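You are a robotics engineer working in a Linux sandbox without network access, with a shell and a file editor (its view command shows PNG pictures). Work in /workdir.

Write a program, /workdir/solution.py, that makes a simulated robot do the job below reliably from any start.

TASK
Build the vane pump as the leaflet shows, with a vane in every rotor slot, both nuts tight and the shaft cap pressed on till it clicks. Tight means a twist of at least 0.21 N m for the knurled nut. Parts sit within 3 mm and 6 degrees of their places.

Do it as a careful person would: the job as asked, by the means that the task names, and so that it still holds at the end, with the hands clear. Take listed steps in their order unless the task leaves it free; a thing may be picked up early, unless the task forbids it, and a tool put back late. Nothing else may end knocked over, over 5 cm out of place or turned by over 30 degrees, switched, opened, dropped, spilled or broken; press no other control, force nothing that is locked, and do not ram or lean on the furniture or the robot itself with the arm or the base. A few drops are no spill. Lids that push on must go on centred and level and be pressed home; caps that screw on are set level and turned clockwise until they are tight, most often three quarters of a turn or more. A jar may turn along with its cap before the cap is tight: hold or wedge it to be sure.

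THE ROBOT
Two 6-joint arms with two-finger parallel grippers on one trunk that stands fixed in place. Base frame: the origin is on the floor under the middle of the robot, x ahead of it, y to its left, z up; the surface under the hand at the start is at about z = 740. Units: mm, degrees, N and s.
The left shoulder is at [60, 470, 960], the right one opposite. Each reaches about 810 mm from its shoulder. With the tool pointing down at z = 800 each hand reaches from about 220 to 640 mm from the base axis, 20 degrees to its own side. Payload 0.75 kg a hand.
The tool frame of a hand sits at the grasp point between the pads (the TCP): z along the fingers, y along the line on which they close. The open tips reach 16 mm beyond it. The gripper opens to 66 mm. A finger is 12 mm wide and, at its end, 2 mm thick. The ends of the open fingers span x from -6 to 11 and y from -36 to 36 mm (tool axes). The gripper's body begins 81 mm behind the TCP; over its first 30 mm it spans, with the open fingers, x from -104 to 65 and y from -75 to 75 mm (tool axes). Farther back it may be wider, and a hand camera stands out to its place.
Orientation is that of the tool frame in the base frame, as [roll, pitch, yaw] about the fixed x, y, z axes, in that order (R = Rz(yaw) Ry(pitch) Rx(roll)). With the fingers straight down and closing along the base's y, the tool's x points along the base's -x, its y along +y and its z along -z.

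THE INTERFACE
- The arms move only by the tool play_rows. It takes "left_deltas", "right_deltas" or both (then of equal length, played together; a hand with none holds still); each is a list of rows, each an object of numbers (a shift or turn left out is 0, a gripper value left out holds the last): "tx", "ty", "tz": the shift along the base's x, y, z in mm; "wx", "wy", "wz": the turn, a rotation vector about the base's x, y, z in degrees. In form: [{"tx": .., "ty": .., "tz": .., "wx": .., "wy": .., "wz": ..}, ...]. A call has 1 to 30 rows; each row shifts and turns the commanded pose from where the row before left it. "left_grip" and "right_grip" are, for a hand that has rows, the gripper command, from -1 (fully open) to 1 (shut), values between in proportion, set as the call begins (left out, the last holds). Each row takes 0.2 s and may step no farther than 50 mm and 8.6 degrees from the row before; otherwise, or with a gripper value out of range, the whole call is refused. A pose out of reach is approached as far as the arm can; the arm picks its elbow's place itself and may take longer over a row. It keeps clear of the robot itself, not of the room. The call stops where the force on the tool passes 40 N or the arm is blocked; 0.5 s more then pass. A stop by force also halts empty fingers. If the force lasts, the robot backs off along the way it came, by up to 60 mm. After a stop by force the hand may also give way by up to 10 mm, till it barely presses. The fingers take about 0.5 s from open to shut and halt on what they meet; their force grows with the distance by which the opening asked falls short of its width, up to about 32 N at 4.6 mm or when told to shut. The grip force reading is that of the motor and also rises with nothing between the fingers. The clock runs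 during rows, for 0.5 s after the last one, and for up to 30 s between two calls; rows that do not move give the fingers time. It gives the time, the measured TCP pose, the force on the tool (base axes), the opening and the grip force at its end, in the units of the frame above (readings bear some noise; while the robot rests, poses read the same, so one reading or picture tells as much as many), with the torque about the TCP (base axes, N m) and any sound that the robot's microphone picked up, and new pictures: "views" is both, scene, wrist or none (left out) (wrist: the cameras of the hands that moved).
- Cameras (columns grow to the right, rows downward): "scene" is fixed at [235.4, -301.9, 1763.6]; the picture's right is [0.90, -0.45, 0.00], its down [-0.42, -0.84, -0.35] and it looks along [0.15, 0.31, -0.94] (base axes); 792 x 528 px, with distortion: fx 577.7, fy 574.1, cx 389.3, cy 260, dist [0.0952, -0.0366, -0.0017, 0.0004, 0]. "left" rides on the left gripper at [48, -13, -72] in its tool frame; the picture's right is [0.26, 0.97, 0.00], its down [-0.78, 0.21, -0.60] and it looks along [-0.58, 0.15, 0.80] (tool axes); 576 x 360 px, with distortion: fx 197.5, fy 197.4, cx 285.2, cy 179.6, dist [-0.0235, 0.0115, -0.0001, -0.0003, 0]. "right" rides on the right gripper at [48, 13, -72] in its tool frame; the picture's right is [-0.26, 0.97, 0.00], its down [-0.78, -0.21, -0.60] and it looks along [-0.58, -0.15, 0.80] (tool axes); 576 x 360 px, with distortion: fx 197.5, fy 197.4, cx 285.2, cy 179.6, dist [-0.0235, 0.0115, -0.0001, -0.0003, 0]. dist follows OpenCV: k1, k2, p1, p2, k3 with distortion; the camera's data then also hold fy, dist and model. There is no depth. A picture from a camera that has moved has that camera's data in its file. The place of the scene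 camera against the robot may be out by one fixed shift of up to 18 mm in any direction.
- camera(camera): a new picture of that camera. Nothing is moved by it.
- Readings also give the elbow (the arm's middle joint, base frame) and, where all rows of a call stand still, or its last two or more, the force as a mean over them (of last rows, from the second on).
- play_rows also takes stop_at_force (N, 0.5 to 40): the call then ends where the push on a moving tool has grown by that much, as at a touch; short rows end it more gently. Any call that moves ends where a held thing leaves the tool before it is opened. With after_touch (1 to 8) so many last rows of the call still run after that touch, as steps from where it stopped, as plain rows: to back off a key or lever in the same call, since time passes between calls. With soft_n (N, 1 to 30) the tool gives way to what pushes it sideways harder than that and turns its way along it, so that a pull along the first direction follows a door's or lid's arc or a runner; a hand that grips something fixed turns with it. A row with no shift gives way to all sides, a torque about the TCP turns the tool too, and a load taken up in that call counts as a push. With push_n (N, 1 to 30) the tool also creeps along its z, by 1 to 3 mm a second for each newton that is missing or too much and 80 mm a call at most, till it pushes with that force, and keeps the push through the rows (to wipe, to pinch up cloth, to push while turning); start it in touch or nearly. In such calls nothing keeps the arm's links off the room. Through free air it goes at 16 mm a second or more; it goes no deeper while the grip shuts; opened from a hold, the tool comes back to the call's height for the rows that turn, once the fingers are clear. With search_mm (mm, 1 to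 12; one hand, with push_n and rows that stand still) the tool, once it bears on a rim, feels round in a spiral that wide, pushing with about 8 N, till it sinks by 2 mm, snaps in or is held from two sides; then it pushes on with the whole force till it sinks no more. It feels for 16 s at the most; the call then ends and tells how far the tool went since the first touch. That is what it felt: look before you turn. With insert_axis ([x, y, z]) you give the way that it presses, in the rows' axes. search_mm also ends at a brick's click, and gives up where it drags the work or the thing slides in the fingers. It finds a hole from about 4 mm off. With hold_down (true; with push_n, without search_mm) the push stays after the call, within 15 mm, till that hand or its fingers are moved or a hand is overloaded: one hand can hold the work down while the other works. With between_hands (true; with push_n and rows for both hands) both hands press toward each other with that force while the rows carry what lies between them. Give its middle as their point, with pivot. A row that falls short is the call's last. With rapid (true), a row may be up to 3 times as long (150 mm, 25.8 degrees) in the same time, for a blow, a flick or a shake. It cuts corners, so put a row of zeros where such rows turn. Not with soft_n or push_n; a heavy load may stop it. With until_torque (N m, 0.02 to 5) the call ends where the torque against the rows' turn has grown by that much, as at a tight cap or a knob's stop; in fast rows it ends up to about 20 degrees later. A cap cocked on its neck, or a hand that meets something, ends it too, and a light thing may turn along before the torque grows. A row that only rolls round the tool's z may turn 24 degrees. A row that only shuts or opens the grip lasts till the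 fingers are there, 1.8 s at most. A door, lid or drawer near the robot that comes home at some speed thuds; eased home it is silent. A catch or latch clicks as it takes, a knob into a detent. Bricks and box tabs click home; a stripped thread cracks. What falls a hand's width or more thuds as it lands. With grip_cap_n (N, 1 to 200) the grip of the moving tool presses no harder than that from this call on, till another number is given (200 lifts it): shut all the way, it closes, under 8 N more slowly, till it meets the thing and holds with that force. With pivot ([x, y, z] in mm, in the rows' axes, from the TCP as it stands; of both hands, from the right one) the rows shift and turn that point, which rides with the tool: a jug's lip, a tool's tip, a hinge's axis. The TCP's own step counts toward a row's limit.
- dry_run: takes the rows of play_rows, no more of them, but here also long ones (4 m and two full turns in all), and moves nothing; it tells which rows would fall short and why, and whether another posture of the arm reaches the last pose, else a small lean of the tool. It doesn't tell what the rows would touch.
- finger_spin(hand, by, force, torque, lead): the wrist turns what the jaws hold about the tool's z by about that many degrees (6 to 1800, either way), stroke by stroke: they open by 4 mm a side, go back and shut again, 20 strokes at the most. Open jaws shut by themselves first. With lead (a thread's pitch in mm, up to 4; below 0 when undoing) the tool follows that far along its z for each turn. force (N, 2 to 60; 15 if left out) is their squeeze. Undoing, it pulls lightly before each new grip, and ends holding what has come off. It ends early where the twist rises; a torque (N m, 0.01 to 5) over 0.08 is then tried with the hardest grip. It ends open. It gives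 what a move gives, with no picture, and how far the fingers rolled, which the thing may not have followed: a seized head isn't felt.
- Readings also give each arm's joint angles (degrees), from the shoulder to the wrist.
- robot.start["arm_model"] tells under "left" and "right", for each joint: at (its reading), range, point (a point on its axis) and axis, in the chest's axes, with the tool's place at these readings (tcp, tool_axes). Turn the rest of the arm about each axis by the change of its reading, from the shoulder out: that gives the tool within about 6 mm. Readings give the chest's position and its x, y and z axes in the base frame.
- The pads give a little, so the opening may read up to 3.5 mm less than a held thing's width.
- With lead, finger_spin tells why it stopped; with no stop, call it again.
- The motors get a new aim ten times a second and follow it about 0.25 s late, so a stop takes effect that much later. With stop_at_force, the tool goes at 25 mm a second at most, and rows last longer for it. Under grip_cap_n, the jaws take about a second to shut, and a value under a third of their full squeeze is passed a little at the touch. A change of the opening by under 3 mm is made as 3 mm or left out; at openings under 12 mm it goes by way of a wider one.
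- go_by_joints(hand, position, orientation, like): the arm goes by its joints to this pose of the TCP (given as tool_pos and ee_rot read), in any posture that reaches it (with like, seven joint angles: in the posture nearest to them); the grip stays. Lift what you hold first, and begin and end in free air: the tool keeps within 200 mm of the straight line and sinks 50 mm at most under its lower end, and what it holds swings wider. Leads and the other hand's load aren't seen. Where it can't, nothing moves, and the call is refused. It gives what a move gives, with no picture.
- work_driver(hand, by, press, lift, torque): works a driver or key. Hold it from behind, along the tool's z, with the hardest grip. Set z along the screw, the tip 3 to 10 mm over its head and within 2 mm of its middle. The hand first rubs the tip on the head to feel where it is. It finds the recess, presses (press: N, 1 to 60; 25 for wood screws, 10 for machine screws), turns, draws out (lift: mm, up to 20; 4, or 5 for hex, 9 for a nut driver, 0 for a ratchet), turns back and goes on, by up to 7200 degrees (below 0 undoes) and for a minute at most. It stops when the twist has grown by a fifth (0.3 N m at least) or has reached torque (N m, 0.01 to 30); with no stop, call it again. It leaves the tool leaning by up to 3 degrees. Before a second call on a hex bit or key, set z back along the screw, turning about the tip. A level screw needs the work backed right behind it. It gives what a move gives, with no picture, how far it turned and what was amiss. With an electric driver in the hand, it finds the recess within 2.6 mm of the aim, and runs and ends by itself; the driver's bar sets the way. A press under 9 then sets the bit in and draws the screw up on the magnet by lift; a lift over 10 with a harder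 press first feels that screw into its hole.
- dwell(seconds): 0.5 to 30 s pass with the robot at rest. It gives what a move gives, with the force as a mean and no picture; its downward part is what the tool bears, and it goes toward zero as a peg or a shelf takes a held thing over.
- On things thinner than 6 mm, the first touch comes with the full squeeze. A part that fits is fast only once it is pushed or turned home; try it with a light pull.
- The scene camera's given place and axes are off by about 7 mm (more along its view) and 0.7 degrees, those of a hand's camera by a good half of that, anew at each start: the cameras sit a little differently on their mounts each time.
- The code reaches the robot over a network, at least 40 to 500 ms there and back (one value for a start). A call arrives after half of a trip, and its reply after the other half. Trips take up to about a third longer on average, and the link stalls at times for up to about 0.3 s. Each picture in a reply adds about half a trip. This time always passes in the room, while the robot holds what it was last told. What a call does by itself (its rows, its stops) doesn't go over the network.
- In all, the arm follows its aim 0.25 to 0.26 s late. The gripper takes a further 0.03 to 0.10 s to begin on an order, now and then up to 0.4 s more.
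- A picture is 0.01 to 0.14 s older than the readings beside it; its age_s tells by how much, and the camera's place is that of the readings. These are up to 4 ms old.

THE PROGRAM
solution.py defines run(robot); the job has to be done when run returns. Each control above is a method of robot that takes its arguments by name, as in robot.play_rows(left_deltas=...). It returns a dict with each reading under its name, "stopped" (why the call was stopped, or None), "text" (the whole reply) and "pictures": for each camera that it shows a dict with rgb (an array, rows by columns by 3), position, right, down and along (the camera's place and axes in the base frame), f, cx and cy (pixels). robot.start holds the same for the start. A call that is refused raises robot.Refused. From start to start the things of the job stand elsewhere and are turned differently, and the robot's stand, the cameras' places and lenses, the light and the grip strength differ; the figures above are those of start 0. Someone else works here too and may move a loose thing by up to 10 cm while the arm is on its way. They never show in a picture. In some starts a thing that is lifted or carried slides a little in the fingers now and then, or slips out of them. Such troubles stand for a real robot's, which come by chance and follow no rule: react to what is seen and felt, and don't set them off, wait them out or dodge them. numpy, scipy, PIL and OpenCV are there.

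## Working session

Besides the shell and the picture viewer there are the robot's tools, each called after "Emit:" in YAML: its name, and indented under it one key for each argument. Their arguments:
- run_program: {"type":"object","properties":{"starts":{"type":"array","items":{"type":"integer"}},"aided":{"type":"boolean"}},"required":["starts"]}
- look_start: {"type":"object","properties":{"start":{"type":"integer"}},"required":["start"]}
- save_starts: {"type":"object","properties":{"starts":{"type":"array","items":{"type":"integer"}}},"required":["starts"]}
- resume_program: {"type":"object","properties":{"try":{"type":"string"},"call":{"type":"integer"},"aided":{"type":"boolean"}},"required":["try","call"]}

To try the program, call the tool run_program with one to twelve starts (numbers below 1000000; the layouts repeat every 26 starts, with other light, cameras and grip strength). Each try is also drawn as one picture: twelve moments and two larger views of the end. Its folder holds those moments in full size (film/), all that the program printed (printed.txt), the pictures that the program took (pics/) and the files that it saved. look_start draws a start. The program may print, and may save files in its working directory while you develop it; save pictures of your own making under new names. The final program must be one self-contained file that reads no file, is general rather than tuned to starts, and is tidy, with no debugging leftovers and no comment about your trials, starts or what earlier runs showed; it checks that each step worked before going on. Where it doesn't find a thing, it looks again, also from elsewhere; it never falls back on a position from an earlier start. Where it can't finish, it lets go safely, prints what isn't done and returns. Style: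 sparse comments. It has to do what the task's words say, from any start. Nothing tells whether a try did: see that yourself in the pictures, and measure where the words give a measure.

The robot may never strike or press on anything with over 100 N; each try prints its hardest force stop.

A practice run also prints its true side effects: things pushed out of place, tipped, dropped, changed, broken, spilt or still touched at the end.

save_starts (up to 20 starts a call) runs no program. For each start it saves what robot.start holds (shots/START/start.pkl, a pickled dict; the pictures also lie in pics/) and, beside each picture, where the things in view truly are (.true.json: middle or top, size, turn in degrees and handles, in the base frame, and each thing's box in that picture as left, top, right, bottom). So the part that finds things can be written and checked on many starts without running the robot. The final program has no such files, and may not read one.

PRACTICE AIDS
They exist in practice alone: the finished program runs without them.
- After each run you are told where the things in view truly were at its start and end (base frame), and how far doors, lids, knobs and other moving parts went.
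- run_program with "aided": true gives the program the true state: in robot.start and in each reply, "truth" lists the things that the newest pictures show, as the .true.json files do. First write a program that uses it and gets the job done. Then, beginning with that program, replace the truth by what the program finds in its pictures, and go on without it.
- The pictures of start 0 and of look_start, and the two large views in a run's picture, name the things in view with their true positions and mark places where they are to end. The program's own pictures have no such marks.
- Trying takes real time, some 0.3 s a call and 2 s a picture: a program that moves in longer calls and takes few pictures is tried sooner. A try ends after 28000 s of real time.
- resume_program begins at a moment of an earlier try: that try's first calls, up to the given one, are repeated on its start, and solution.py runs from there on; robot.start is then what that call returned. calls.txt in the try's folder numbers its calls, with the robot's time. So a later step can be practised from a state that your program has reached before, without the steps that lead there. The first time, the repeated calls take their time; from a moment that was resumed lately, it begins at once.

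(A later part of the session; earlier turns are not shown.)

```bash
cd /workdir; wc -l src/*.py my/*.py; cat src/a_geom.py src/b_shape.py src/c_parts.py
```

```text
   119 src/a_geom.py
   126 src/b_shape.py
   169 src/c_parts.py
   179 src/d_view.py
    62 src/e_kin.py
   316 src/f_world.py
   184 src/g_arm.py
   160 src/h_plan.py
   219 src/i_cell.py
   352 src/j_hands.py
   258 src/k_build.py
    54 my/arm0.py
    17 my/basepos.py
     7 my/crop.py
     3 my/dev.py
    59 my/fing.py
    96 my/hooks.py
    30 my/ideal.py
    63 my/kin.py
    17 my/mo.py
    13 my/mont.py
    25 my/t.py
    15 my/tab.py
    51 my/tools.py
    72 my/vis0.py
     6 my/x1.py
     7 my/x2.py
    60 my/x3.py
    16 my/x4.py
    54 my/x5.py
    17 my/x6.py
    22 my/x_cal.py
    16 my/x_noise.py
  2864 total
"""Builds the vane pump: one hand carries and fits each part while the other watches it."""
import collections
import dataclasses
import functools
import itertools

import cv2
import numpy as np
from scipy.optimize import linear_sum_assignment
from scipy.spatial import ConvexHull
from scipy.spatial.distance import cdist
from scipy.spatial.transform import Rotation

# ---------------------------------------------------------------- geometry (mm, degrees)

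TABLE = 740.0
UP = np.array([0.0, 0.0, 1.0])
DEG = np.pi / 180
norm = np.linalg.norm


def rx(a):
    c, s = np.cos(a * DEG), np.sin(a * DEG)
    return np.array([[1, 0, 0], [0, c, -s], [0, s, c]])


def ry(a):
    c, s = np.cos(a * DEG), np.sin(a * DEG)
    return np.array([[c, 0, s], [0, 1, 0], [-s, 0, c]])


def rz(a):
    c, s = np.cos(a * DEG), np.sin(a * DEG)
    return np.array([[c, -s, 0], [s, c, 0], [0, 0, 1]])


def frame(p=(0, 0, 0), R=None):
    M = np.eye(4)
    M[:3, 3] = p
    if R is not None:
        M[:3, :3] = R
    return M


def flat(x=0.0, y=0.0, z=0.0, yaw=0.0):
    return frame((x, y, z), rz(yaw))


def inv(M):
    return frame(-M[:3, :3].T @ M[:3, 3], M[:3, :3].T)


def xf(M, P):
    return np.asarray(P, float) @ M[:3, :3].T + M[:3, 3]


def turn(w):
    return cv2.Rodrigues(np.asarray(w, float) * DEG)[0]


def delta(A, B):
    """Shift and turn, in the outer axes, that take pose A to pose B."""
    w = cv2.Rodrigues(B[:3, :3] @ A[:3, :3].T)[0][:, 0] / DEG
    return np.concatenate([B[:3, 3] - A[:3, 3], w])


def moved(A, d):
    return frame(A[:3, 3] + d[:3], turn(d[3:]) @ A[:3, :3])


def nudge(d):
    return frame(d[:3], turn(d[3:]))


def local_delta(A, B):
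    return delta(np.eye(4), inv(A) @ B)


def shifted(A, d):
    return frame(A[:3, 3] + d, A[:3, :3])


def raised(A, h):
    return shifted(A, UP * h)


def skew(v):
    return np.array([[0, -v[2], v[1]], [v[2], 0, -v[0]], [-v[1], v[0], 0]])


def adjoint(M):
    """Takes a small shift and turn in M's axes to the outer axes."""
    out = np.zeros((6, 6))
    out[:3, :3] = out[3:, 3:] = M[:3, :3]
    out[:3, 3:] = skew(M[:3, 3]) @ M[:3, :3] * DEG
    return out


def wrap(a, period=360):
    return (a + period / 2) % period - period / 2


def heading(v):
    return np.arctan2(v[1], v[0]) / DEG


def yaw_of(M):
    return heading(M[:3, 0])


def tilt_of(M):
    return np.arccos(np.clip(M[2, 2], -1, 1)) / DEG


def tool(p, azimuth, tilt):
    """Tool pose whose fingers point down and, by tilt, toward azimuth."""
    return frame(p, rz(azimuth) @ ry(-tilt) @ np.diag([-1.0, 1.0, -1.0]))


# ---------------------------------------------------------------- shapes

SPACING = 2.0
FAN = np.arange(16) * np.pi / 8
FACES = np.vstack([np.c_[np.cos(FAN), np.sin(FAN), 0 * FAN], UP, -UP])


class Solid:
    """A convex body, A p <= b; inset is how far inside it its own edge samples may lie."""

    def __init__(self, A, b, centre, radius, inset=0.0):
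        self.A, self.b, self.centre, self.radius, self.inset = A, b, np.asarray(centre, float), radius, inset

    def at(self, M, grow=0.0):
        A = self.A @ M[:3, :3].T
        return Solid(A, self.b + A @ M[:3, 3] + grow, xf(M, self.centre), self.radius + 2 * grow, self.inset)

    def distance(self, P):
        return (P @ self.A.T - self.b).max(-1)

    def hides(self, eye, P):
        rate = (P - eye) @ self.A.T
        t = (self.b - self.inset - 0.45 - self.A @ eye) / np.where(np.abs(rate) < 1e-9, 1e-9, rate)
        return np.where(rate < 0, t, 0).max(1).clip(0) < np.where(rate >= 0, t, 1).min(1).clip(None, 1)


def hidden(solids, eye, P):
    """Which of the points P lie behind any of the solids, seen from eye."""
    out = np.zeros(len(P), bool)
    if len(P) and solids:
        ray, c = P - eye, np.array([s.centre for s in solids]) - eye
        along, length = c @ ray.T, (ray * ray).sum(1)
        t = np.clip(along / length, 0, 1)
        near = (c * c).sum(1)[:, None] - 2 * t * along + t * t * length < np.array([[s.radius ** 2] for s in solids])
        for k in np.flatnonzero(near.any(1)):
            i = np.flatnonzero(near[k] & ~out)
            out[i] = solids[k].hides(eye, P[i])
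    return out


class Shape:
    """A thing as edge samples (to fit it), solids and skin points (for sight lines and clearance)."""

    def __init__(self):
        self.P, self.D, self.skin = np.zeros((0, 3)), np.zeros((0, 3)), np.zeros((0, 3))
        self.solids, self.drums = [], []

    def line(self, a, b):
        a, b = np.asarray(a, float), np.asarray(b, float)
        n = int(norm(b - a) / SPACING + 0.5)
        if n:
            self.P = np.vstack([self.P, a + np.outer((np.arange(n) + 0.5) / n, b - a)])
            self.D = np.vstack([self.D, np.tile((b - a) / norm(b - a), (n, 1))])
        return self

    def path(self, points):
            self.line(a, b)
        return self

    def arc(self, at, r, z, a0=0, a1=360, r2=None):
        r2 = r2 or r
        n = max(int((a1 - a0) * DEG * r / SPACING + 0.5), int((a1 - a0) / 30), 1)
        a = (a0 + (np.arange(n) + 0.5) / n * (a1 - a0)) * DEG
        D = np.c_[-r * np.sin(a), r2 * np.cos(a), 0 * a]
        self.P = np.vstack([self.P, np.c_[at[0] + r * np.cos(a), at[1] + r2 * np.sin(a), 0 * a + z]])
        self.D = np.vstack([self.D, D / norm(D, axis=1)[:, None]])
        return self

    def loop(self, hx, hy, r, z, at=(0, 0)):
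        x, y = at
        for k, (sx, sy) in enumerate(((1, 1), (-1, 1), (-1, -1), (1, -1))):
            if r > 1:
                self.arc((x + sx * (hx - r), y + sy * (hy - r)), r, z, 90 * k, 90 * k + 90)
        for s in (1, -1):
            self.line((x - hx + r, y + s * hy, z), (x + hx - r, y + s * hy, z))
            self.line((x + s * hx, y - hy + r, z), (x + s * hx, y + hy - r, z))
        return self

    def block(self, hx, hy, r, z0, z1, at=(0, 0), edges='tbs', bevel=0.0):
        """Upright block with round corners; edges names what shows of it: top, bottom, sides."""
        for name, z in (('t', z1 - bevel), ('b', z0 + bevel)):
            if name in edges:
                self.loop(hx - bevel, hy - bevel, max(r - bevel, 0), z, at)
        centre, hz = np.array([*at, (z0 + z1) / 2]), (z1 - z0) / 2
        A = FACES if r > 1 else FACES[[0, 4, 8, 12, 16, 17]]
        self.solids.append(Solid(A, np.abs(A) @ (hx - r, hy - r, hz - r) + r + A @ centre, centre,
                                 norm([hx, hy, hz]), bevel))
        if 's' in edges:
            self.drums.append((centre, hx, hy, hz - bevel, r))
        rim = Shape().loop(hx, hy, r, 0, at).P[::2]
        levels = np.linspace(z1, z0, int(2 * hz / (6 if hx < 8 else 25)) + 2)
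        self.skin = np.vstack([self.skin] + [rim + UP * z for z in levels])
        return self

    def rod(self, r, z0, z1, at=(0, 0), edges='tbs', bevel=0.0):
        return self.block(r, r, r, z0, z1, at, edges, bevel)

    def hull(self, points):
        points = np.array(points, float)
        planes = np.unique(ConvexHull(points).equations.round(3), axis=0)
        centre = (points.min(0) + points.max(0)) / 2
        self.solids.append(Solid(planes[:, :3], -planes[:, 3], centre, norm(points - centre, axis=1).max()))
        self.skin = np.vstack([self.skin, points])
        return self

    def outline(self, eye):
        """Edge samples, with the side outlines as they show from eye."""
        P, D = [self.P], [self.D]
        for centre, hx, hy, hz, r in self.drums:
            e = eye - centre
            n = max(int(2 * hz / SPACING), 1)
            z = ((np.arange(n) + 0.5) / n * 2 - 1) * max(hz - 0.7, 0)
            for sx, sy in ((1, 1), (-1, 1), (-1, -1), (1, -1)):
                cx, cy = sx * (hx - r), sy * (hy - r)
                d = np.hypot(e[0] - cx, e[1] - cy)
                if d < r + 0.5:
                    continue
                for side in (1, -1):
                    a = np.arctan2(e[1] - cy, e[0] - cx) + side * np.arccos(r / d)
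                    if np.cos(a) * sx >= 0 and np.sin(a) * sy >= 0:
                        P.append(centre + (cx + r * np.cos(a), cy + r * np.sin(a), 0) + np.outer(z, UP))
                        D.append(np.tile(UP, (n, 1)))
        return np.vstack(P), np.vstack(D)


# ---------------------------------------------------------------- the things of the job

STUDS = ((35, 13), (-35, -13))
DOWELS = ((-35, 13), (35, -13))
STUD_TOP = 61.0
BODY_TOP = TABLE + 62
OPEN = 66.0


class Hold:
    """A way to take a thing: across width, at x on its long axis, with the fingertips down to height.

    A spare hold only serves to move the thing to a handier place."""

    def __init__(self, width, height, azimuths=(0,), curved=False, x=0.0, tilts=(-40, 65), roll=0, price=0.0, spare=False):
        self.width, self.height, self.azimuths, self.curved = width, height, np.array(azimuths), curved
        self.x, self.tilts, self.roll, self.price, self.spare = x, tilts, roll, price, spare
        self.wide, self.loose = min(width + (12 if x else 18), OPEN), min(width + (7 if curved or width > 20 else 4.5), OPEN)


class Kind:
    """A kind of thing. Its frame stands at the middle of its foot; spots are points of its colour.

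    It looks the same turned by period (0: round)."""

    def __init__(self, name, shape, colour, spots, period, weight=0.0, *holds):
        self.name, self.shape, self.colour, self.period = name, shape, colour, period
        self.spots, self.weight, self.holds = np.array(spots, float), weight, holds
        self.low, self.high = shape.skin.min(0), shape.skin.max(0)
        self.height = self.high[2]
        self.middle = (self.low + self.high) / 2
        self.radius = norm(self.high - self.middle)
        self.slant = max(3, 100 / self.radius)


def grid(xs, ys, zs):
    return list(itertools.product(xs, ys, zs))


def plate(height, bevel, bore=None, ports=False):
    s = Shape().block(48, 29, 15.5, 0, height, bevel=bevel)
    for z in (0, height):
        for stud, dowel in zip(STUDS, DOWELS):
            s.arc(stud, 4.4, z).arc(dowel, 3.2, z)
        if bore:
            s.arc((0, 0), bore[0], z, r2=bore[1])
        for x, y, _ in grid((-15, 15), (-8.8, 8.8), [0] * ports):
            s.arc((x, y), 2.2, z)
    return s


def body():
    s = Shape().block(48, 29, 15.5, -10.5, 0, edges='ts', bevel=0.2).block(47, 28, 15, -47, -10.5, edges='')
    s.block(87.3, 57.2, 4.5, -62, -47, edges='t').block(71, 25, 10, -47, -38, edges='').arc((0, 0), 7.1, 0)
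    for stud, dowel, side in zip(STUDS, DOWELS, (1, -1)):
        s.rod(3.8, 0, STUD_TOP - 1.5, stud, 's').rod(2.75, STUD_TOP - 1.5, STUD_TOP, stud, 't').arc(dowel, 3.05, 0)
        s.block(11, 5, 0, -35, -13, (19 * side, -34), edges='')
        s.path([(19.1 * side + 9.5 * np.cos(a), -39.7, 9.5 * np.sin(a) - 24.1) for a in np.arange(0, 361, 15) * DEG])
        s.path([(x * side, -29.1, z) for x, z in ((10.8, -2.8), (27.1, -2.8), (27.1, -10.4), (10.8, -10.4), (10.8, -2.8))])
    return s


def rotor():
    s = Shape().rod(21.5, 0, 22, edges='s', bevel=0.3)
    for k in range(6):
        M = flat(yaw=60 * k)
        s.arc((0, 0), 21.2, 21.7, 60 * k + 8, 60 * k + 52).arc((0, 0), 21.2, 0.3, 60 * k + 7, 60 * k + 53)
        s.path(xf(M, [(21, 2.5, 21.7), (9.5, 2.5, 21.7), (9.5, -2.5, 21.7), (21, -2.5, 21.7)]))
        s.path(xf(M, [(6.4, 3.6, 21.7), (6.4, -3.6, 21.7)]))
        for side in (2.3, -2.3):
            s.path(xf(M, [(21.4, side, 1), (21.4, side, 21)]))
    return s


def shaft():
    s = Shape().rod(5.1, 0, 13, edges='bs').rod(7, 13, 30, bevel=0.3).rod(6.7, 30, 52, edges='s')
    return s.rod(5.8, 52, 94, edges='ts', bevel=0.5)


def board():
    s = Shape().block(124, 98, 0, 0, 10)
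    for x in (-89, -41, 41, 89):
        s.block(4, 90, 0, 10, 18, (x, 0), edges='t')
    return s


def leaflet():
    corners = [(x, y, z) for x, z in ((0, 0), (149, 257)) for y in (-210, 210)]
    s = Shape().path([corners[k] for k in (0, 1, 3, 2, 0)]).hull(corners + [(200, -210, 0), (200, 210, 0)])
    s.skin = np.vstack([s.skin, s.P[::4]])
    return s


def round_holds(width, height):
    return [Hold(width, height, curved=True, roll=roll, price=abs(roll) / 12, spare=bool(roll)) for roll in (0, 8, -8, 15, -15)]


def plate_spots(z):
    return grid((-40, -24, 0, 24, 40), (-22, 22), [z]) + grid((-42, -28, 28, 42), [0], [z])


BASE = Kind('pump body', body(), 'dark', grid((-75, -40, 0, 40, 75), (-51, 49), [-47]) + grid((-80, 80), (-30, 0, 30), [-47]), 180)
TRAY = Kind('tray', Shape().block(110, 63, 5, 0, 26, bevel=0.3), 'blue',
            grid(range(-100, 101, 40), (-56, -20, 10, 56), [26]), 360)
BOARD = Kind('board', board(), 'wood', grid((-114, -65, -15, 15, 65, 114), (-92, -50, 0, 50, 92), [10]), 180)
LEAFLET = Kind('leaflet', leaflet(), 'paper', [(0.58 * z, y, z) for z in (8, 60, 120, 180) for y in range(-195, 196, 65)], 360)
PIN = Kind('dowel pin', Shape().rod(3, 0, 56, bevel=0.35), 'metal', grid([0], [0], range(4, 56, 6)), 0, 0.1,
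           Hold(6, 45, curved=True))
SHAFT = Kind('shaft', shaft(), 'metal', grid([0], [0], range(5, 94, 7)), 60, 0.5, Hold(11.6, 70, range(0, 60, 10), True))
ROTOR = Kind('rotor', rotor(), 'metal', [rz(30 + 60 * k) @ (15, 0, 22) for k in range(6)], 60, 1.5,
             Hold(43, 10, (-10, 0, 10), True))
VANE = Kind('vane', Shape().block(5.8, 2.1, 0, 0, 22, bevel=0.25), 'brown', grid((-3, 3), [0], (4, 11, 18)), 180, 0.0,
            Hold(4.2, 14), Hold(4.2, 16, (0, 180), x=4, price=0.4), Hold(11.6, 15, (90,), price=0.3))
BRONZE = Kind('bronze plate', plate(8, 0.3, (7.5, 7.5), True), 'bronze', plate_spots(8), 180, 2.0, Hold(58, 1))
RING = Kind('cam ring', plate(22, 0.3, (25.7, 22.6)), 'iron', grid((-42, -30, 30, 42), (-21, 0, 21), [22]), 180, 3.0,
            Hold(58, 8), Hold(24, 12, (90, -90), x=36, tilts=(-25, 35), price=1.5, spare=True))
STEEL = Kind('steel plate', plate(8, 0.3, (6.5, 6.5), True), 'grey', plate_spots(8), 180, 2.0, Hold(58, 1))
COVER = Kind('cover', plate(13, 0.6).rod(14.3, 13, 18.5, bevel=0.3).arc((0, 0), 5.9, 18.5), 'pale', plate_spots(13), 180, 1.5,
             Hold(58, 2.5), Hold(28.6, 13, range(0, 180, 20), True, tilts=(-30, 40), price=1.0, spare=True))
NUT = Kind('nut', Shape().rod(14, 10, 22, bevel=0.6).rod(8.7, 0, 10, edges='bs').arc((0, 0), 4.1, 22), 'brass',
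           grid((-8, 8), (-8, 8), [17]) + [(0, 0, 12)], 0, 0.3, *round_holds(28, 11.5))
CAP = Kind('cap', Shape().rod(9, 0, 16, bevel=0.6), 'red', grid((-4, 4), (-4, 4), [10]), 0, 0.0, *round_holds(18, 5))
PLATES = (BRONZE, RING, STEEL, COVER)

TRAY_PLACES = ([(PIN, flat(x, 39, 10)) for x in (-90, -50)] + [(SHAFT, flat(0, 39, 4)), (ROTOR, flat(70, 33, 26))]
               + [(VANE, flat(x, -43, 19, 90)) for x in range(-90, 91, 36)])
BOARD_PLACES = [(BRONZE, flat(65, -52, 18)), (STEEL, flat(65, 52, 18))]

# Colours as middle and spread of log(red / green), log(blue / green) and log(green).
COLOURS = {
    'blue': ((-0.42, 0.58, 4.4), (0.3, 0.25, 1.0)),
    'wood': ((0.3, -0.52, 4.8), (0.14, 0.25, 0.7)),
    'bronze': ((0.4, -0.8, 4.7), (0.17, 0.33, 0.8)),
    'brown': ((0.5, -0.4, 4.0), (0.24, 0.4, 0.9)),
    'brass': ((0.12, -0.9, 4.9), (0.14, 0.32, 0.8)),
    'red': ((1.1, -0.1, 4.1), (0.42, 0.25, 0.9)),
    'dark': ((0.0, 0.02, 3.5), (0.16, 0.16, 0.6)),
    'iron': ((-0.02, 0.02, 3.9), (0.16, 0.16, 0.7)),
    'grey': ((0.0, 0.02, 4.7), (0.12, 0.15, 0.55)),
    'pale': ((0.0, -0.03, 5.2), (0.1, 0.14, 0.45)),
    'paper': ((0.02, -0.08, 5.3), (0.1, 0.13, 0.4)),
    'metal': ((-0.05, -0.03, 4.8), (0.16, 0.16, 0.8)),
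}

# ---------------------------------------------------------------- the hand, in its tool frame

PINCH = np.array([3.1, 0.0, 12.0])
CAMERA = {'right': frame((48.3, 12.8, -72.3), Rotation.from_matrix(
    [[-0.2561, -0.7757, -0.5768], [0.9667, -0.2056, -0.1527], [0, -0.5967, 0.8025]]).as_matrix())}
CAMERA['left'] = np.diag([1, -1, 1, 1]) @ CAMERA['right'] @ np.diag([-1, 1, 1, 1])


@functools.lru_cache(None)
def hand_shape(opening):
    s = Shape()
    for side in (1, -1):
        def finger(points):
            return (np.array(points, float) + (0, opening / 2, 0)) * (1, side, 1)
        s.path(finger([(8.6, 3.3, 14.0), (17.7, 23.4, -32.0)])).path(finger([(-2.6, 0.2, 13.9), (-25.7, 6.7, -50.2)]))
        s.path(finger([(7.2, -0.05, 16.3), (-0.8, -0.05, 16.3)]))
        waist = grid((19.4, -22.3), (5.7, 27.2), [-40.5])
        tip = grid((8.1, -1.8), (0, 2.1), [16.3])
        s.hull(finger(np.vstack(np.linspace(tip, waist, 17))))
        s.hull(finger(waist + [(x, y, z) for x, z in ((29, -44), (36, -56), (35, -72), (20, -84), (-32, -65), (-28, -84))
                               for y in (6, 32)]))
    s.hull(grid((-34, 27), (-77, 77), (-79, -130))).hull(grid((30, 68), (-25, 25), (-70, -102)))
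    return s.hull(grid((-109, -30), (-30, 30), (-80, -160))).hull(grid((-40, 40), (-40, 40), (-130, -230)))
```

```bash
cd /workdir; cat src/d_view.py src/e_kin.py src/f_world.py
```

```text
# ---------------------------------------------------------------- pictures

class View:
    """One picture: its lens, its stated pose and its fields of edges and colours."""

    def __init__(self, picture, tones=(0, 255)):
        self.rgb = np.asarray(picture['rgb'])
        self.size = np.array(self.rgb.shape[1::-1])
        u, _, vt = np.linalg.svd(np.array([picture['right'], picture['down'], picture['along']], float).T)
        self.pose = frame(picture['position'], u @ vt)
        self.K = np.array([[picture['f'], 0, picture['cx']],
                           [0, picture.get('fy', picture['f']), picture['cy']], [0, 0, 1]], float)
        self.dist = np.array(picture.get('dist', np.zeros(5)), float)
        self.limit = (self.rays([(0, 0), self.size])[:, :2] ** 2).sum(1).max() * 1.1
        soft = cv2.GaussianBlur(np.sqrt(np.clip(self.rgb, *tones).astype(np.float32) + 10) * 16, (0, 0), 0.75)
        gx, gy = (cv2.Scharr(soft, -1, *d, scale=1 / 32) for d in ((1, 0), (0, 1)))
        self.energy = np.dstack([(gx * gx - gy * gy).sum(2), (2 * gx * gy).sum(2)])
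        strength = np.hypot(self.energy[..., 0], self.energy[..., 1])
        self.faint = max(2.6 * np.sqrt(np.median(strength[::3, ::3])), 3.0)
        self.field = self.energy / (strength + (1.5 * self.faint) ** 2)[..., None]
        self.colours = {}

    def likeness(self, colour):
        if colour not in self.colours:
            r, g, b = cv2.split(np.log(cv2.GaussianBlur(self.rgb.astype(np.float32), (0, 0), 0.7) + 4))
            off = sum(((c - m) / s) ** 2 for c, m, s in zip((r - g, b - g, g), *COLOURS[colour]))
            self.colours[colour] = 1 / (1 + (off / 4) ** 3)
        return self.colours[colour]

    def sample(self, image, C):
        uv = np.clip(self.pixels(C) + 0.5, 0, self.size - 1).astype(int)
        return image[uv[..., 1], uv[..., 0]]

    def ground_edges(self, C):
        """The field of edge directions in the axes of a grid of points C."""
        uv = self.pixels(C)
        e = self.sample(cv2.GaussianBlur(self.field, (0, 0), 1.0), C) * self.shows(C)[..., None]
        half = np.arctan2(e[..., 1], e[..., 0]) / 2
        nx, ny = ((np.gradient(uv, axis=k) * np.stack([np.cos(half), np.sin(half)], -1)).sum(-1) for k in (1, 0))
        out = np.dstack([nx * nx - ny * ny, 2 * nx * ny]) * (norm(e, axis=-1) / (nx * nx + ny * ny + 1e-9))[..., None]
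        return cv2.GaussianBlur(out.astype(np.float32), (0, 0), 0.7)

    def pixels(self, C):
        z = np.maximum(C[..., 2], 1e-3)
        x, y = C[..., 0] / z, C[..., 1] / z
        r = np.minimum(x * x + y * y, self.limit)
        k1, k2, p1, p2, k3 = self.dist
        g = 1 + r * (k1 + r * (k2 + r * k3))
        return np.stack([self.K[0, 0] * (x * g + 2 * p1 * x * y + p2 * (r + 2 * x * x)) + self.K[0, 2],
                         self.K[1, 1] * (y * g + p1 * (r + 2 * y * y) + 2 * p2 * x * y) + self.K[1, 2]], -1)

    def rays(self, uv):
        n = cv2.undistortPoints(np.array(uv, float).reshape(-1, 1, 2), self.K, self.dist)[:, 0]
        return np.c_[n, np.ones(len(n))]

    def shows(self, C):
        uv = self.pixels(C)
        return (C[..., 2] > 15) & (uv > 3).all(-1) & (uv < self.size - 4).all(-1)

    def normals(self, C, D):
        """Pixels of edge samples, the edges' normals there and the pixel length each stands for."""
        uv, ahead = self.pixels(np.stack([C, C + 0.05 * D]))
        t = (ahead - uv) * 20
        length = norm(t, axis=-1) + 1e-9
        return uv, t[..., ::-1] * (1, -1) / length[..., None], length * SPACING

    def edges_near(self, uv, n, spread):
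        """Offset along n of the likeliest edge near each pixel, and the trust in it."""
        reach = int(2.2 * spread + 2)
        d = np.arange(-reach, reach + 0.1, 0.5)
        at = (uv[:, None] + d[None, :, None] * n[:, None]).astype(np.float32)
        e = cv2.remap(self.energy, at[..., 0], at[..., 1], cv2.INTER_CUBIC)
        g = np.sqrt(np.maximum(e[..., 0] * (n[:, :1] ** 2 - n[:, 1:] ** 2) + e[..., 1] * 2 * n[:, :1] * n[:, 1:], 0))
        a, b, c = g[:, :-2], g[:, 1:-1], g[:, 2:]
        peak = (b >= a) & (b > c)
        offset = d[1:-1] + peak * 0.25 * (a - c) / np.minimum(a - 2 * b + c, -1e-6)
        trust = peak * b * b / (b * b + self.faint ** 2) * np.exp(-0.5 * (offset / spread) ** 2)
        pick = np.arange(len(uv)), (trust * (b + 3 * self.faint) ** 0.3).argmax(1)
        return offset[pick], trust[pick]


class Sight:
    """Edge samples P, D of a thing that should show in a view; M below is its pose in the camera."""

    def __init__(self, view, P, D, weight):
        self.view, self.P, self.D, self.weight = view, P, D, weight
        self.size = weight.sum()

    @classmethod
    def of(cls, view, shape, M, screens=(), most=300):
        """screens are solids, in the camera's frame, that may hide the shape."""
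        eye = inv(M)[:3, 3]
        P, D = shape.outline(eye)
        keep = view.shows(xf(M, P)) & ~hidden(shape.solids, eye, P)
        P, D = P[keep], D[keep]
        length = view.normals(xf(M, P), D @ M[:3, :3].T)[2]
        step = max(2.0, length.sum() / most)
        keep = np.diff(np.floor(np.cumsum(length) / step), prepend=0) > 0
        keep[keep] = ~hidden(screens, np.zeros(3), xf(M, P[keep]))
        return cls(view, P[keep], D[keep], np.clip(length[keep], step, max(step, 6.0)) / 4)

    def project(self, M):
        return self.view.normals(xf(M, self.P), self.D @ M[:3, :3].T)[:2]

    def score(self, M, spread=1.0):
        """Share of the edges that the picture bears out."""
        if len(self.P) < 4:
            return 0.0
        return np.average(self.view.edges_near(*self.project(M), spread)[1], weights=self.weight)

    def slopes(self, M, n):
        """How far each sample moves along n for a small shift and turn of the thing in its own axes."""
        C = xf(M, self.P)
        a = n * self.view.K[[0, 1], [0, 1]] / C[:, 2:]
        a = np.c_[a, -(a * C[:, :2]).sum(1) / C[:, 2]] @ M[:3, :3]
        return np.c_[a, np.cross(self.P, a) * DEG]

    def blur(self, M, cov):
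        """How many pixels the edges may be off, given the pose's covariance."""
        J = self.slopes(M, self.project(M)[1])
        return np.sqrt(np.percentile(((J @ cov) * J).sum(1), 80).clip(0))

    def terms(self, M, spread):
        uv, n = self.project(M)
        offset, trust = self.view.edges_near(uv, n, spread)
        J = self.slopes(M, n)
        w = trust * self.weight / (0.6 + 0.5 * spread ** 2)
        return J.T @ (J * w[:, None]), J.T @ (w * offset)

    def settle(self, M, prior, cov, spreads):
        """Pose near M that fits the edges best, drawn toward prior by its covariance."""
        for spread in spreads:
            H, g = self.terms(M, spread)
            M = M @ nudge(np.linalg.solve(np.eye(6) + cov @ H, cov @ g - local_delta(prior, M)))
        return M

    def shifts(self, M, reach, count=3):
        """Poses like M, shifted in the picture by up to reach, that lie best on its edges: (score, pose)."""
        uv, n = self.project(M)
        field = cv2.copyMakeBorder(self.view.field, reach, reach, reach, reach, cv2.BORDER_CONSTANT)
        windows = np.lib.stride_tricks.sliding_window_view(field, (2 * reach + 1,) * 2, axis=(0, 1))
        u, v = np.clip(uv.round(), 0, self.view.size - 1).astype(int).T
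        direction = np.c_[n[:, 0] ** 2 - n[:, 1] ** 2, 2 * n[:, 0] * n[:, 1]] * (self.weight / self.size)[:, None]
        total = cv2.GaussianBlur(np.tensordot(direction.astype(np.float32), windows[v, u], 2), (0, 0), 0.9)
        v, u = np.nonzero(total >= cv2.dilate(total, np.ones((5, 5))))
        found, middle = [], uv.mean(0)
        for i in np.argsort(-total[v, u])[:count]:
            a, b = (r / norm(r) for r in self.view.rays([middle, middle + (u[i] - reach, v[i] - reach)]))
            found.append((total[v[i], u[i]], frame(R=turn(np.cross(a, b) / DEG)) @ M))
        return found

    def search(self, prior, cov, tries=4):
        """The pose within the prior's covariance that the picture bears out best, and its score."""
        blur, starts = self.blur(prior, cov), [prior]
        information = np.linalg.inv(cov + np.eye(6) * 1e-3)

        def surprise(M):
            d = local_delta(prior, M)
            return d @ information @ d

        if blur > 1.6:
            J = self.slopes(prior, self.project(prior)[1])
            n = self.project(prior)[1]
            J -= n @ np.linalg.lstsq(n, J, rcond=1e-3)[0]
            root = np.linalg.cholesky(cov + np.eye(6) * 1e-6)
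            _, warp, modes = np.linalg.svd(J @ root / np.sqrt(len(J)), full_matrices=False)
            steps = [np.linspace(-2.2, 2.2, 2 * min(int(w / 1.3), most) + 1) if w > 1.3 else [0]
                     for w, most in zip(warp, (3, 1))]
            found = []
            for a in itertools.product(*steps):
                for value, M in self.shifts(prior @ nudge(root @ modes[:2].T @ a), int(min(3 * blur + 2, 45))):
                    found.append((value - 0.004 * np.dot(a, a), M))
            starts += [M for _, M in sorted(found, key=lambda f: -f[0])[:tries]]
        wide = min(max(blur, 1.3), 3.0)
        poses = [self.settle(M, prior, cov, (wide, wide, 0.5 * wide + 0.6, 1.3, 1.1)) for M in starts]
        scores = [self.score(M) - surprise(M) * min(0.006, 0.25 / self.size) for M in poses]
        return poses[int(np.argmax(scores))], max(scores)


# ---------------------------------------------------------------- the arms' kinematics

SIDES = {'left': 1, 'right': -1}
LOWEST = np.array([-120, -70, 25, -170, 12, -170.0])
HIGHEST = np.array([120, 68.5, 170, 170, 122, 170.0])
CRANK, BONE, WRIST = 59.55, 300.0, 199.8
FLANGE = ry(90)


def shoulder(hand):
    return np.array([60, 470.0 * SIDES[hand], 960])


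def chain(hand, q):
    """The tool's pose, and each joint's axis and a point on it."""
    s = -SIDES[hand]
    R1 = rz(s * q[0]) @ ry(q[1])
    R3 = R1 @ ry(q[2] - 90)
    R4 = R3 @ rx(s * q[3])
    R6 = R4 @ ry(q[4]) @ rx(s * q[5])
    top = shoulder(hand)
    elbow = top + R1 @ (CRANK, 0, BONE)
    wrist = elbow + R3[:, 0] * BONE
    axes = np.array([s * UP, R1[:, 1], R1[:, 1], s * R3[:, 0], R4[:, 1], s * R6[:, 0]])
    return frame(wrist + R6[:, 0] * WRIST, R6 @ FLANGE), axes, np.array([top, top, elbow, wrist, wrist, wrist])


def forward(hand, q):
    return chain(hand, q)[0]


def jacobian(hand, q, point):
    """Shift of a point that rides with the tool, and the tool's turn, per degree of each joint."""
    _, axes, points = chain(hand, q)
    return np.vstack([np.cross(axes, point - points).T * DEG, axes.T])


def inverse(hand, M):
    """Joint angles for one tool pose or a stack of them, with the wrist bent down; NaN out of reach."""
    s = -SIDES[hand]
    w = M[..., :3, 3] - M[..., :3, 2] * WRIST - shoulder(hand)
    d, upper, crank = norm(w, axis=-1), np.hypot(CRANK, BONE), np.arctan2(CRANK, BONE)
    with np.errstate(invalid='ignore'):
        q2 = np.pi + crank - np.arccos((upper ** 2 + BONE ** 2 - d * d) / (2 * BONE * upper))
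        q1 = (np.arctan2(np.hypot(w[..., 0], w[..., 1]), w[..., 2]) - crank
              - np.arccos((upper ** 2 + d * d - BONE ** 2) / (2 * upper * d)))
    q0, pitch = np.arctan2(w[..., 1], w[..., 0]), q1 + q2 - np.pi / 2
    x = np.stack([np.cos(q0) * np.cos(pitch), np.sin(q0) * np.cos(pitch), -np.sin(pitch)], -1)
    y = np.stack([-np.sin(q0), np.cos(q0), 0 * q0], -1)
    W = np.stack([x, y, np.cross(x, y)], -2) @ M[..., :3, :3] @ FLANGE.T
    return np.stack([s * q0, q1, q2, s * np.arctan2(W[..., 1, 0], -W[..., 2, 0]), np.arccos(np.clip(W[..., 0, 0], -1, 1)),
                     s * np.arctan2(W[..., 0, 1], W[..., 0, 2])], -1) / DEG


def strain(q):
    """0 for an easy posture, rising toward the joints' ends, full stretch and a straight wrist; inf beyond."""
    with np.errstate(invalid='ignore'):
        room = np.minimum(q - LOWEST, HIGHEST - q)
        cost = (np.maximum(1 - room / (10, 8, 25, 25, 18, 15), 0) ** 2).sum(-1)
        return np.where((room >= 0).all(-1), cost, np.inf)


# ---------------------------------------------------------------- what is known, and how well

STATES = 204
FLOOR = np.diag([0.1, 0.1, 0.1, 0.15, 0.15, 0.15]) ** 2
JOINT_ERROR = np.array([0.8, 1.0, 1.0, 2.0, 2.0, 2.5])
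JOINT_PLAY = np.array([0.25, 0.35, 0.35, 0.7, 0.7, 0.7])


class Node:
    """A pose under a parent; its error has six entries in the world's covariance."""

    def __init__(self, world, parent=None, M=np.eye(4), sigma=np.zeros(6)):
        self.world, self.index = world, world.claim(self)
        self.put(parent, M, sigma)

    def put(self, parent, M, sigma):
        self.parent, self.M = parent, M
        self.world.P[self.index] = self.world.P[:, self.index] = 0
        self.doubt(sigma)

    def doubt(self, sigma):
        sigma = np.asarray(sigma, float)
        self.world.P[self.index, self.index] += sigma if sigma.ndim == 2 else np.diag(sigma ** 2)

    def pose(self):
        return self.parent.pose() @ self.M if self.parent else self.M

    def slope(self):
        J = self.parent.slope() if self.parent else np.zeros((6, STATES))
        J[:, self.index] += adjoint(self.pose())
        return J

    def correct(self, dx):
        self.M = self.M @ nudge(dx[self.index])


class Hand:
    """A tool frame: the joints as read, plus a lasting error and a play that changes as they move."""

    def __init__(self, world, name):
        self.world, self.name, self.parent = world, name, None
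        self.index, self.play_index = world.claim(self), world.claim()
        self.q, self.offset, self.play = None, np.zeros(6), np.zeros(6)
        self.opening = OPEN
        world.P[self.index, self.index] = np.diag(JOINT_ERROR ** 2)
        world.P[self.play_index, self.play_index] = np.diag(JOINT_PLAY ** 2)
        self.camera = Node(world, self, CAMERA[name], (2.5, 3.2, 5.5, 0.35, 0.35, 0.35))

    def read(self, q, opening):
        if self.q is not None:
            step = np.abs(q - self.q)
            self.forget(np.where(step > 0.05, step, 0).clip(0, 1.5) / 40 + norm(step) / 70)
        self.q, self.opening = q, opening

    def forget(self, amount):
        keep, P, i = np.exp(-amount * np.ones(6)), self.world.P, self.play_index
        self.play *= keep
        P[i] *= keep[:, None]
        P[:, i] *= keep
        P[i, i] += np.diag(JOINT_PLAY ** 2 * (1 - keep ** 2))

    def loosen(self):
        self.world.P[self.play_index, self.play_index] += np.diag(1.5 * JOINT_PLAY) ** 2

    def error(self):
        return self.offset + self.play

    def joints(self):
        return self.q + self.error()

    def pose(self):
        return forward(self.name, self.joints())

    def slope(self):
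        J = np.zeros((6, STATES))
        J[:, self.index] = J[:, self.play_index] = jacobian(self.name, self.joints(), np.zeros(3))
        return J

    def correct(self, dx):
        self.offset += dx[self.index]
        self.play += dx[self.play_index]

    def shape(self):
        return hand_shape(round(self.opening))


class Thing(Node):
    def __init__(self, world, kind):
        super().__init__(world)
        self.kind, self.known, self.seen = kind, False, False
        self.score = self.size = 0.0
        world.things.append(self)

    def put(self, parent, M, sigma):
        super().put(parent, M, sigma)
        self.known = self.seen = True

    def root(self):
        return self.parent.root() if isinstance(self.parent, Thing) else self

    def middle(self):
        return xf(self.pose(), self.kind.middle)

    def solids(self, M=np.eye(4)):
        M = M @ self.pose()
        return [s.at(M) for s in self.kind.shape.solids]


class World:
    """Poses of hands, cameras and things, kept in one Kalman filter that is fed with edges."""

    def __init__(self):
        self.P, self.nodes, self.used, self.things = np.zeros((STATES, STATES)), [], 0, []
        self.hands = {name: Hand(self, name) for name in SIDES}
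        self.scene = Node(self)

    def claim(self, node=None):
        self.nodes += [node] if node else []
        self.used += 6
        return slice(self.used - 6, self.used)

    def known(self):
        return [t for t in self.things if t.known]

    def correct(self, dx):
        for node in self.nodes:
            node.correct(dx)

    def relative(self, camera, node):
        """The node's pose in the camera's frame, and its slope by the state in the node's own axes."""
        pose = node.pose()
        return inv(camera.pose()) @ pose, adjoint(inv(pose)) @ (node.slope() - camera.slope())

    def screens(self, camera):
        """Solids in the camera's frame, by their owner."""
        back = inv(camera.pose())
        out = {t: t.solids(back) for t in self.known()}
        for hand in self.hands.values():
            solids, M = hand.shape().solids, back @ hand.pose()
            out[hand] = [s.at(M, 0.9) for s in solids[:4]] if camera.parent is hand else [s.at(M, 1.5) for s in solids]
        return out

    def sights(self, view, camera, things):
        screens, back = self.screens(camera), inv(camera.pose())
        out = {}
        for t in things:
            M = back @ t.pose()
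            if view.shows(xf(M, t.kind.shape.skin[::3])).any():
                sight = Sight.of(view, t.kind.shape, M, [s for o, solids in screens.items() if o is not t for s in solids])
                if len(sight.P) >= 4:
                    out[t] = sight
        return out

    def absorb(self, camera, lead, M, sights):
        """Takes in the edges of the sights, starting with lead at pose M in the camera."""
        now, A = self.relative(camera, lead)
        total = self.P @ A.T @ np.linalg.solve(A @ self.P @ A.T + FLOOR * 0.1, local_delta(now, M))
        self.correct(total)
        sights = sights()
        if not sights:
            self.correct(-total)
            return sights
        for spread in (1.6, 1.3, 1.0, 1.0):
            rows, pulls = [], []
            for node, sight in sights.items():
                M, A = self.relative(camera, node)
                H, g = sight.terms(M, spread)
                soften = np.linalg.inv(np.eye(6) + H @ FLOOR)
                rows.append((A, soften @ H @ A))
                pulls.append(soften @ g)
            A, HA = (np.vstack(part) for part in zip(*rows))
            gain = np.linalg.solve(np.eye(len(A)) + A @ self.P @ HA.T, A @ self.P).T
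            dx = gain @ (np.concatenate(pulls) + HA @ total) - total
            self.correct(dx)
            total += dx
        self.P -= gain @ HA @ self.P
        self.P = (self.P + self.P.T) / 2
        return sights

    def observe(self, view, camera, group, least=0.4, start=None):
        """Fits a group of things that lie firmly together. None: not in view; False: not borne out."""
        lead = group[0]
        M, A = self.relative(camera, lead)
        if start is None:
            sights = self.sights(view, camera, group)
            if sum(s.size for s in sights.values()) < 7:
                return None
            inner = {t: inv(lead.pose()) @ t.pose() for t in sights}
            whole = Sight(view, np.vstack([xf(inner[t], s.P) for t, s in sights.items()]),
                          np.vstack([s.D @ inner[t][:3, :3].T for t, s in sights.items()]),
                          np.concatenate([s.weight for s in sights.values()]))
            start, score = whole.search(M, A @ self.P @ A.T + FLOOR)
            if score < least:
                return False
        for t, sight in self.absorb(camera, lead, start, lambda: self.sights(view, camera, group)).items():
            score = sight.score(self.relative(camera, t)[0])
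            t.score = (t.score * t.size + score * sight.size) / (t.size + sight.size)
            t.size += sight.size
        return True

    def group(self, lead):
        return [lead] + [t for t in self.known() if t is not lead and t.root() is lead]

    def calibrate(self, picture, hand):
        """Finds where a hand's camera sits from the outline of its fingers."""
        view, shape = View(picture, (62, 110)), hand_shape(round(hand.opening, 1))
        view.faint = 5.0
        M, A = self.relative(hand.camera, hand)
        keep = view.shows(xf(M, shape.P))
        sight = Sight(view, shape.P[keep], shape.D[keep], np.ones(keep.sum()))
        cov = A @ self.P @ A.T
        wide = min(max(2 * sight.blur(M, cov), 2), 14)
        poses = [sight.settle(M, M, cov, np.geomspace(spread, 1.2, 14)) for spread in (wide, wide / 2)]
        M = max(poses + [sight.search(M, cov)[0]], key=sight.score)
        if sight.score(M) < 0.68:
            return False
        self.absorb(hand.camera, hand, M, lambda: {hand: sight})
        return True

    def colour_score(self, view, camera, kind, pose, screens):
        C = xf(inv(camera.pose()) @ pose, kind.spots)
        C = C[view.shows(C) & ~hidden(screens, np.zeros(3), C)]
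        return view.sample(view.likeness(kind.colour), C).mean() if len(C) >= 0.25 * len(kind.spots) else 0.0

    def candidates(self, view, camera, kind, rest, area, count):
        """Poses, turned about the vertical from rest, where the picture has the kind's colour: (value, pose)."""
        spots, skin = xf(rest, kind.spots), xf(rest, kind.shape.skin)
        level = spots[:, 2].min() if kind is LEAFLET else spots[:, 2].mean()
        spots = spots[np.abs(spots[:, 2] - level) < 30, :2]
        step = float(np.clip(kind.radius / 14, 1.5, 5))
        pad = norm(skin[:, :2], axis=1).max() + 14
        x, y = np.meshgrid(np.arange(area[0] - pad, area[1] + pad, step), np.arange(area[2] - pad, area[3] + pad, step))
        points, eye = np.stack([x, y, 0 * x + level], -1), camera.pose()[:3, 3]
        C = xf(inv(camera.pose()), points)
        like = np.where(view.shows(C), view.sample(view.likeness(kind.colour), C), 0.25).astype(np.float32)
        lit = like > 0.3
        behind = C[lit] * (eye[2] - TABLE) / (eye[2] - level)
        taken = [s for o, solids in self.screens(camera).items() if getattr(o, 'kind', 0) not in (BOARD, TRAY) for s in solids]
        like[lit] *= 1 - 0.6 * hidden(taken, np.zeros(3), behind)
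        like = cv2.GaussianBlur(like, (0, 0), 1.0)
        ground = view.ground_edges(xf(inv(camera.pose()), points)) if kind is BRONZE else None
        rim = np.array([(skin[np.argmax(skin @ d)] + 11 * d)[:2] for d in FACES[:16]])
        if kind is LEAFLET:
            rim = np.r_[spots - (22, 0), [(4, -222), (4, 222)] * 2]
        period = kind.period if tilt_of(rest) < 10 or tilt_of(rest) > 170 else 360
        yaws = np.arange(-30, 31, 5) if kind is LEAFLET else np.arange(0, period, 10 if kind.radius > 80 else 15) - 180
        best, best_yaw, n = np.full(like.shape, -1, np.float32), np.zeros(like.shape), int(pad / step) + 4
        for yaw in yaws if len(yaws) else [0]:
            kernel = np.zeros((2 * n + 1,) * 2, np.float32)
            for P, weight in ((spots, 1), (rim, -0.7)):
                u, v = (P @ rz(yaw)[:2, :2].T / step + n + 0.5).astype(int).T
                np.add.at(kernel, (v, u), weight / len(P))
            value = cv2.filter2D(like, -1, kernel)
            if kind is BRONZE:
                value = 0.4 * value + outline_match(ground, xf(flat(yaw=yaw), kind.shape.P), kind.shape.D @ rz(yaw).T, step, n)
            best_yaw[value > best] = yaw
            best = np.maximum(best, value)
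        inside = (x > area[0]) & (x < area[1]) & (y > area[2]) & (y < area[3])
        v, u = np.nonzero((best >= cv2.dilate(best, np.ones((9, 9)))) & inside & (best > 0.16))
        return [(best[v[i], u[i]], flat(x[v[i], u[i]], y[v[i], u[i]], 0, best_yaw[v[i], u[i]]) @ rest)
                for i in np.argsort(-best[v, u])[:count]]

    def find(self, view, camera, kind, rests, area, lean, likely, count=6):
        """Looks for a thing within area: (score, pose, the level pose that it was sought from) or None.

        rests are the ways it may lie, lean is the spread of its height and tilt, likely tells where it can be."""
        back, eye = inv(camera.pose()), camera.pose()[:3, 3]
        screens = [s for o, solids in self.screens(camera).items() if getattr(o, 'kind', 0) is not BOARD for s in solids]
        found = []
        for rest in rests:
            for value, pose in self.candidates(view, camera, kind, rest, area, count):
                if not likely(pose):
                    continue
                ray = (pose[:3, 3] - eye) / (pose[2, 3] - eye[2])
                cov = np.diag([3.5, 3.5, 0, lean[1], lean[1], 6 if kind.period or tilt_of(rest) > 10 else 0]) ** 2
                cov[:3, :3] += np.outer(ray, ray) * lean[0] ** 2
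                back_turn = adjoint(frame(R=pose[:3, :3].T))
                cov, M = back_turn @ cov @ back_turn.T, back @ pose
                sight = Sight.of(view, kind.shape, M, screens, 160)
                if len(sight.P) < 6:
                    continue
                prior, M = M, sight.search(M, cov)[0]
                sight = Sight.of(view, kind.shape, M, screens)
                if len(sight.P) < 6:
                    continue
                M = sight.settle(M, prior, cov, (1.5, 1.2, 1.0))
                share = min(sight.size / max(Sight.of(view, kind.shape, M, (), 100).size, 1) * 1.4, 1)
                colour = self.colour_score(view, camera, kind, camera.pose() @ M, screens)
                score = sight.score(M) * np.sqrt(colour * share * min(value + 0.45, 1))
                found.append((score, camera.pose() @ M, pose))
        return max(found, key=lambda f: f[0], default=None)

    def enter(self, view, camera, thing, found, lean):
        """Enters a thing where find saw it."""
        _, pose, level = found
        spin = heading((pose[:3, :3] @ level[:3, :3].T)[:, 0])
        level = frame((*pose[:2, 3], level[2, 3]), rz(spin) @ level[:3, :3])
        thing.put(None, level, lying_doubt(level, 30, *lean, 15 if thing.kind.period or tilt_of(level) > 10 else 0))
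        self.observe(view, camera, [thing], start=inv(camera.pose()) @ pose)


def outline_match(field, P, D, step, n):
    """How well the top edges of the samples P, D lie on a field of edge directions, for each shift."""
    top = P[:, 2] > P[:, 2].max() - 1
    kernel = np.zeros((2 * n + 1, 2 * n + 1, 2), np.float32)
    (u, v), (dx, dy) = (P[top, :2] / step + n + 0.5).astype(int).T, D[top, :2].T
    np.add.at(kernel, (v, u), np.c_[dy * dy - dx * dx, -2 * dx * dy] / top.sum())
    return 2 * sum(cv2.filter2D(field[..., k], -1, kernel[..., k]) for k in (0, 1))


def lying_doubt(pose, across, height, tilt, yaw):
    """Covariance in a pose's own axes from spreads in the room's axes."""
    A = adjoint(frame(R=pose[:3, :3].T))
    return A @ np.diag([across, across, height, tilt, tilt, yaw]) ** 2 @ A.T
```

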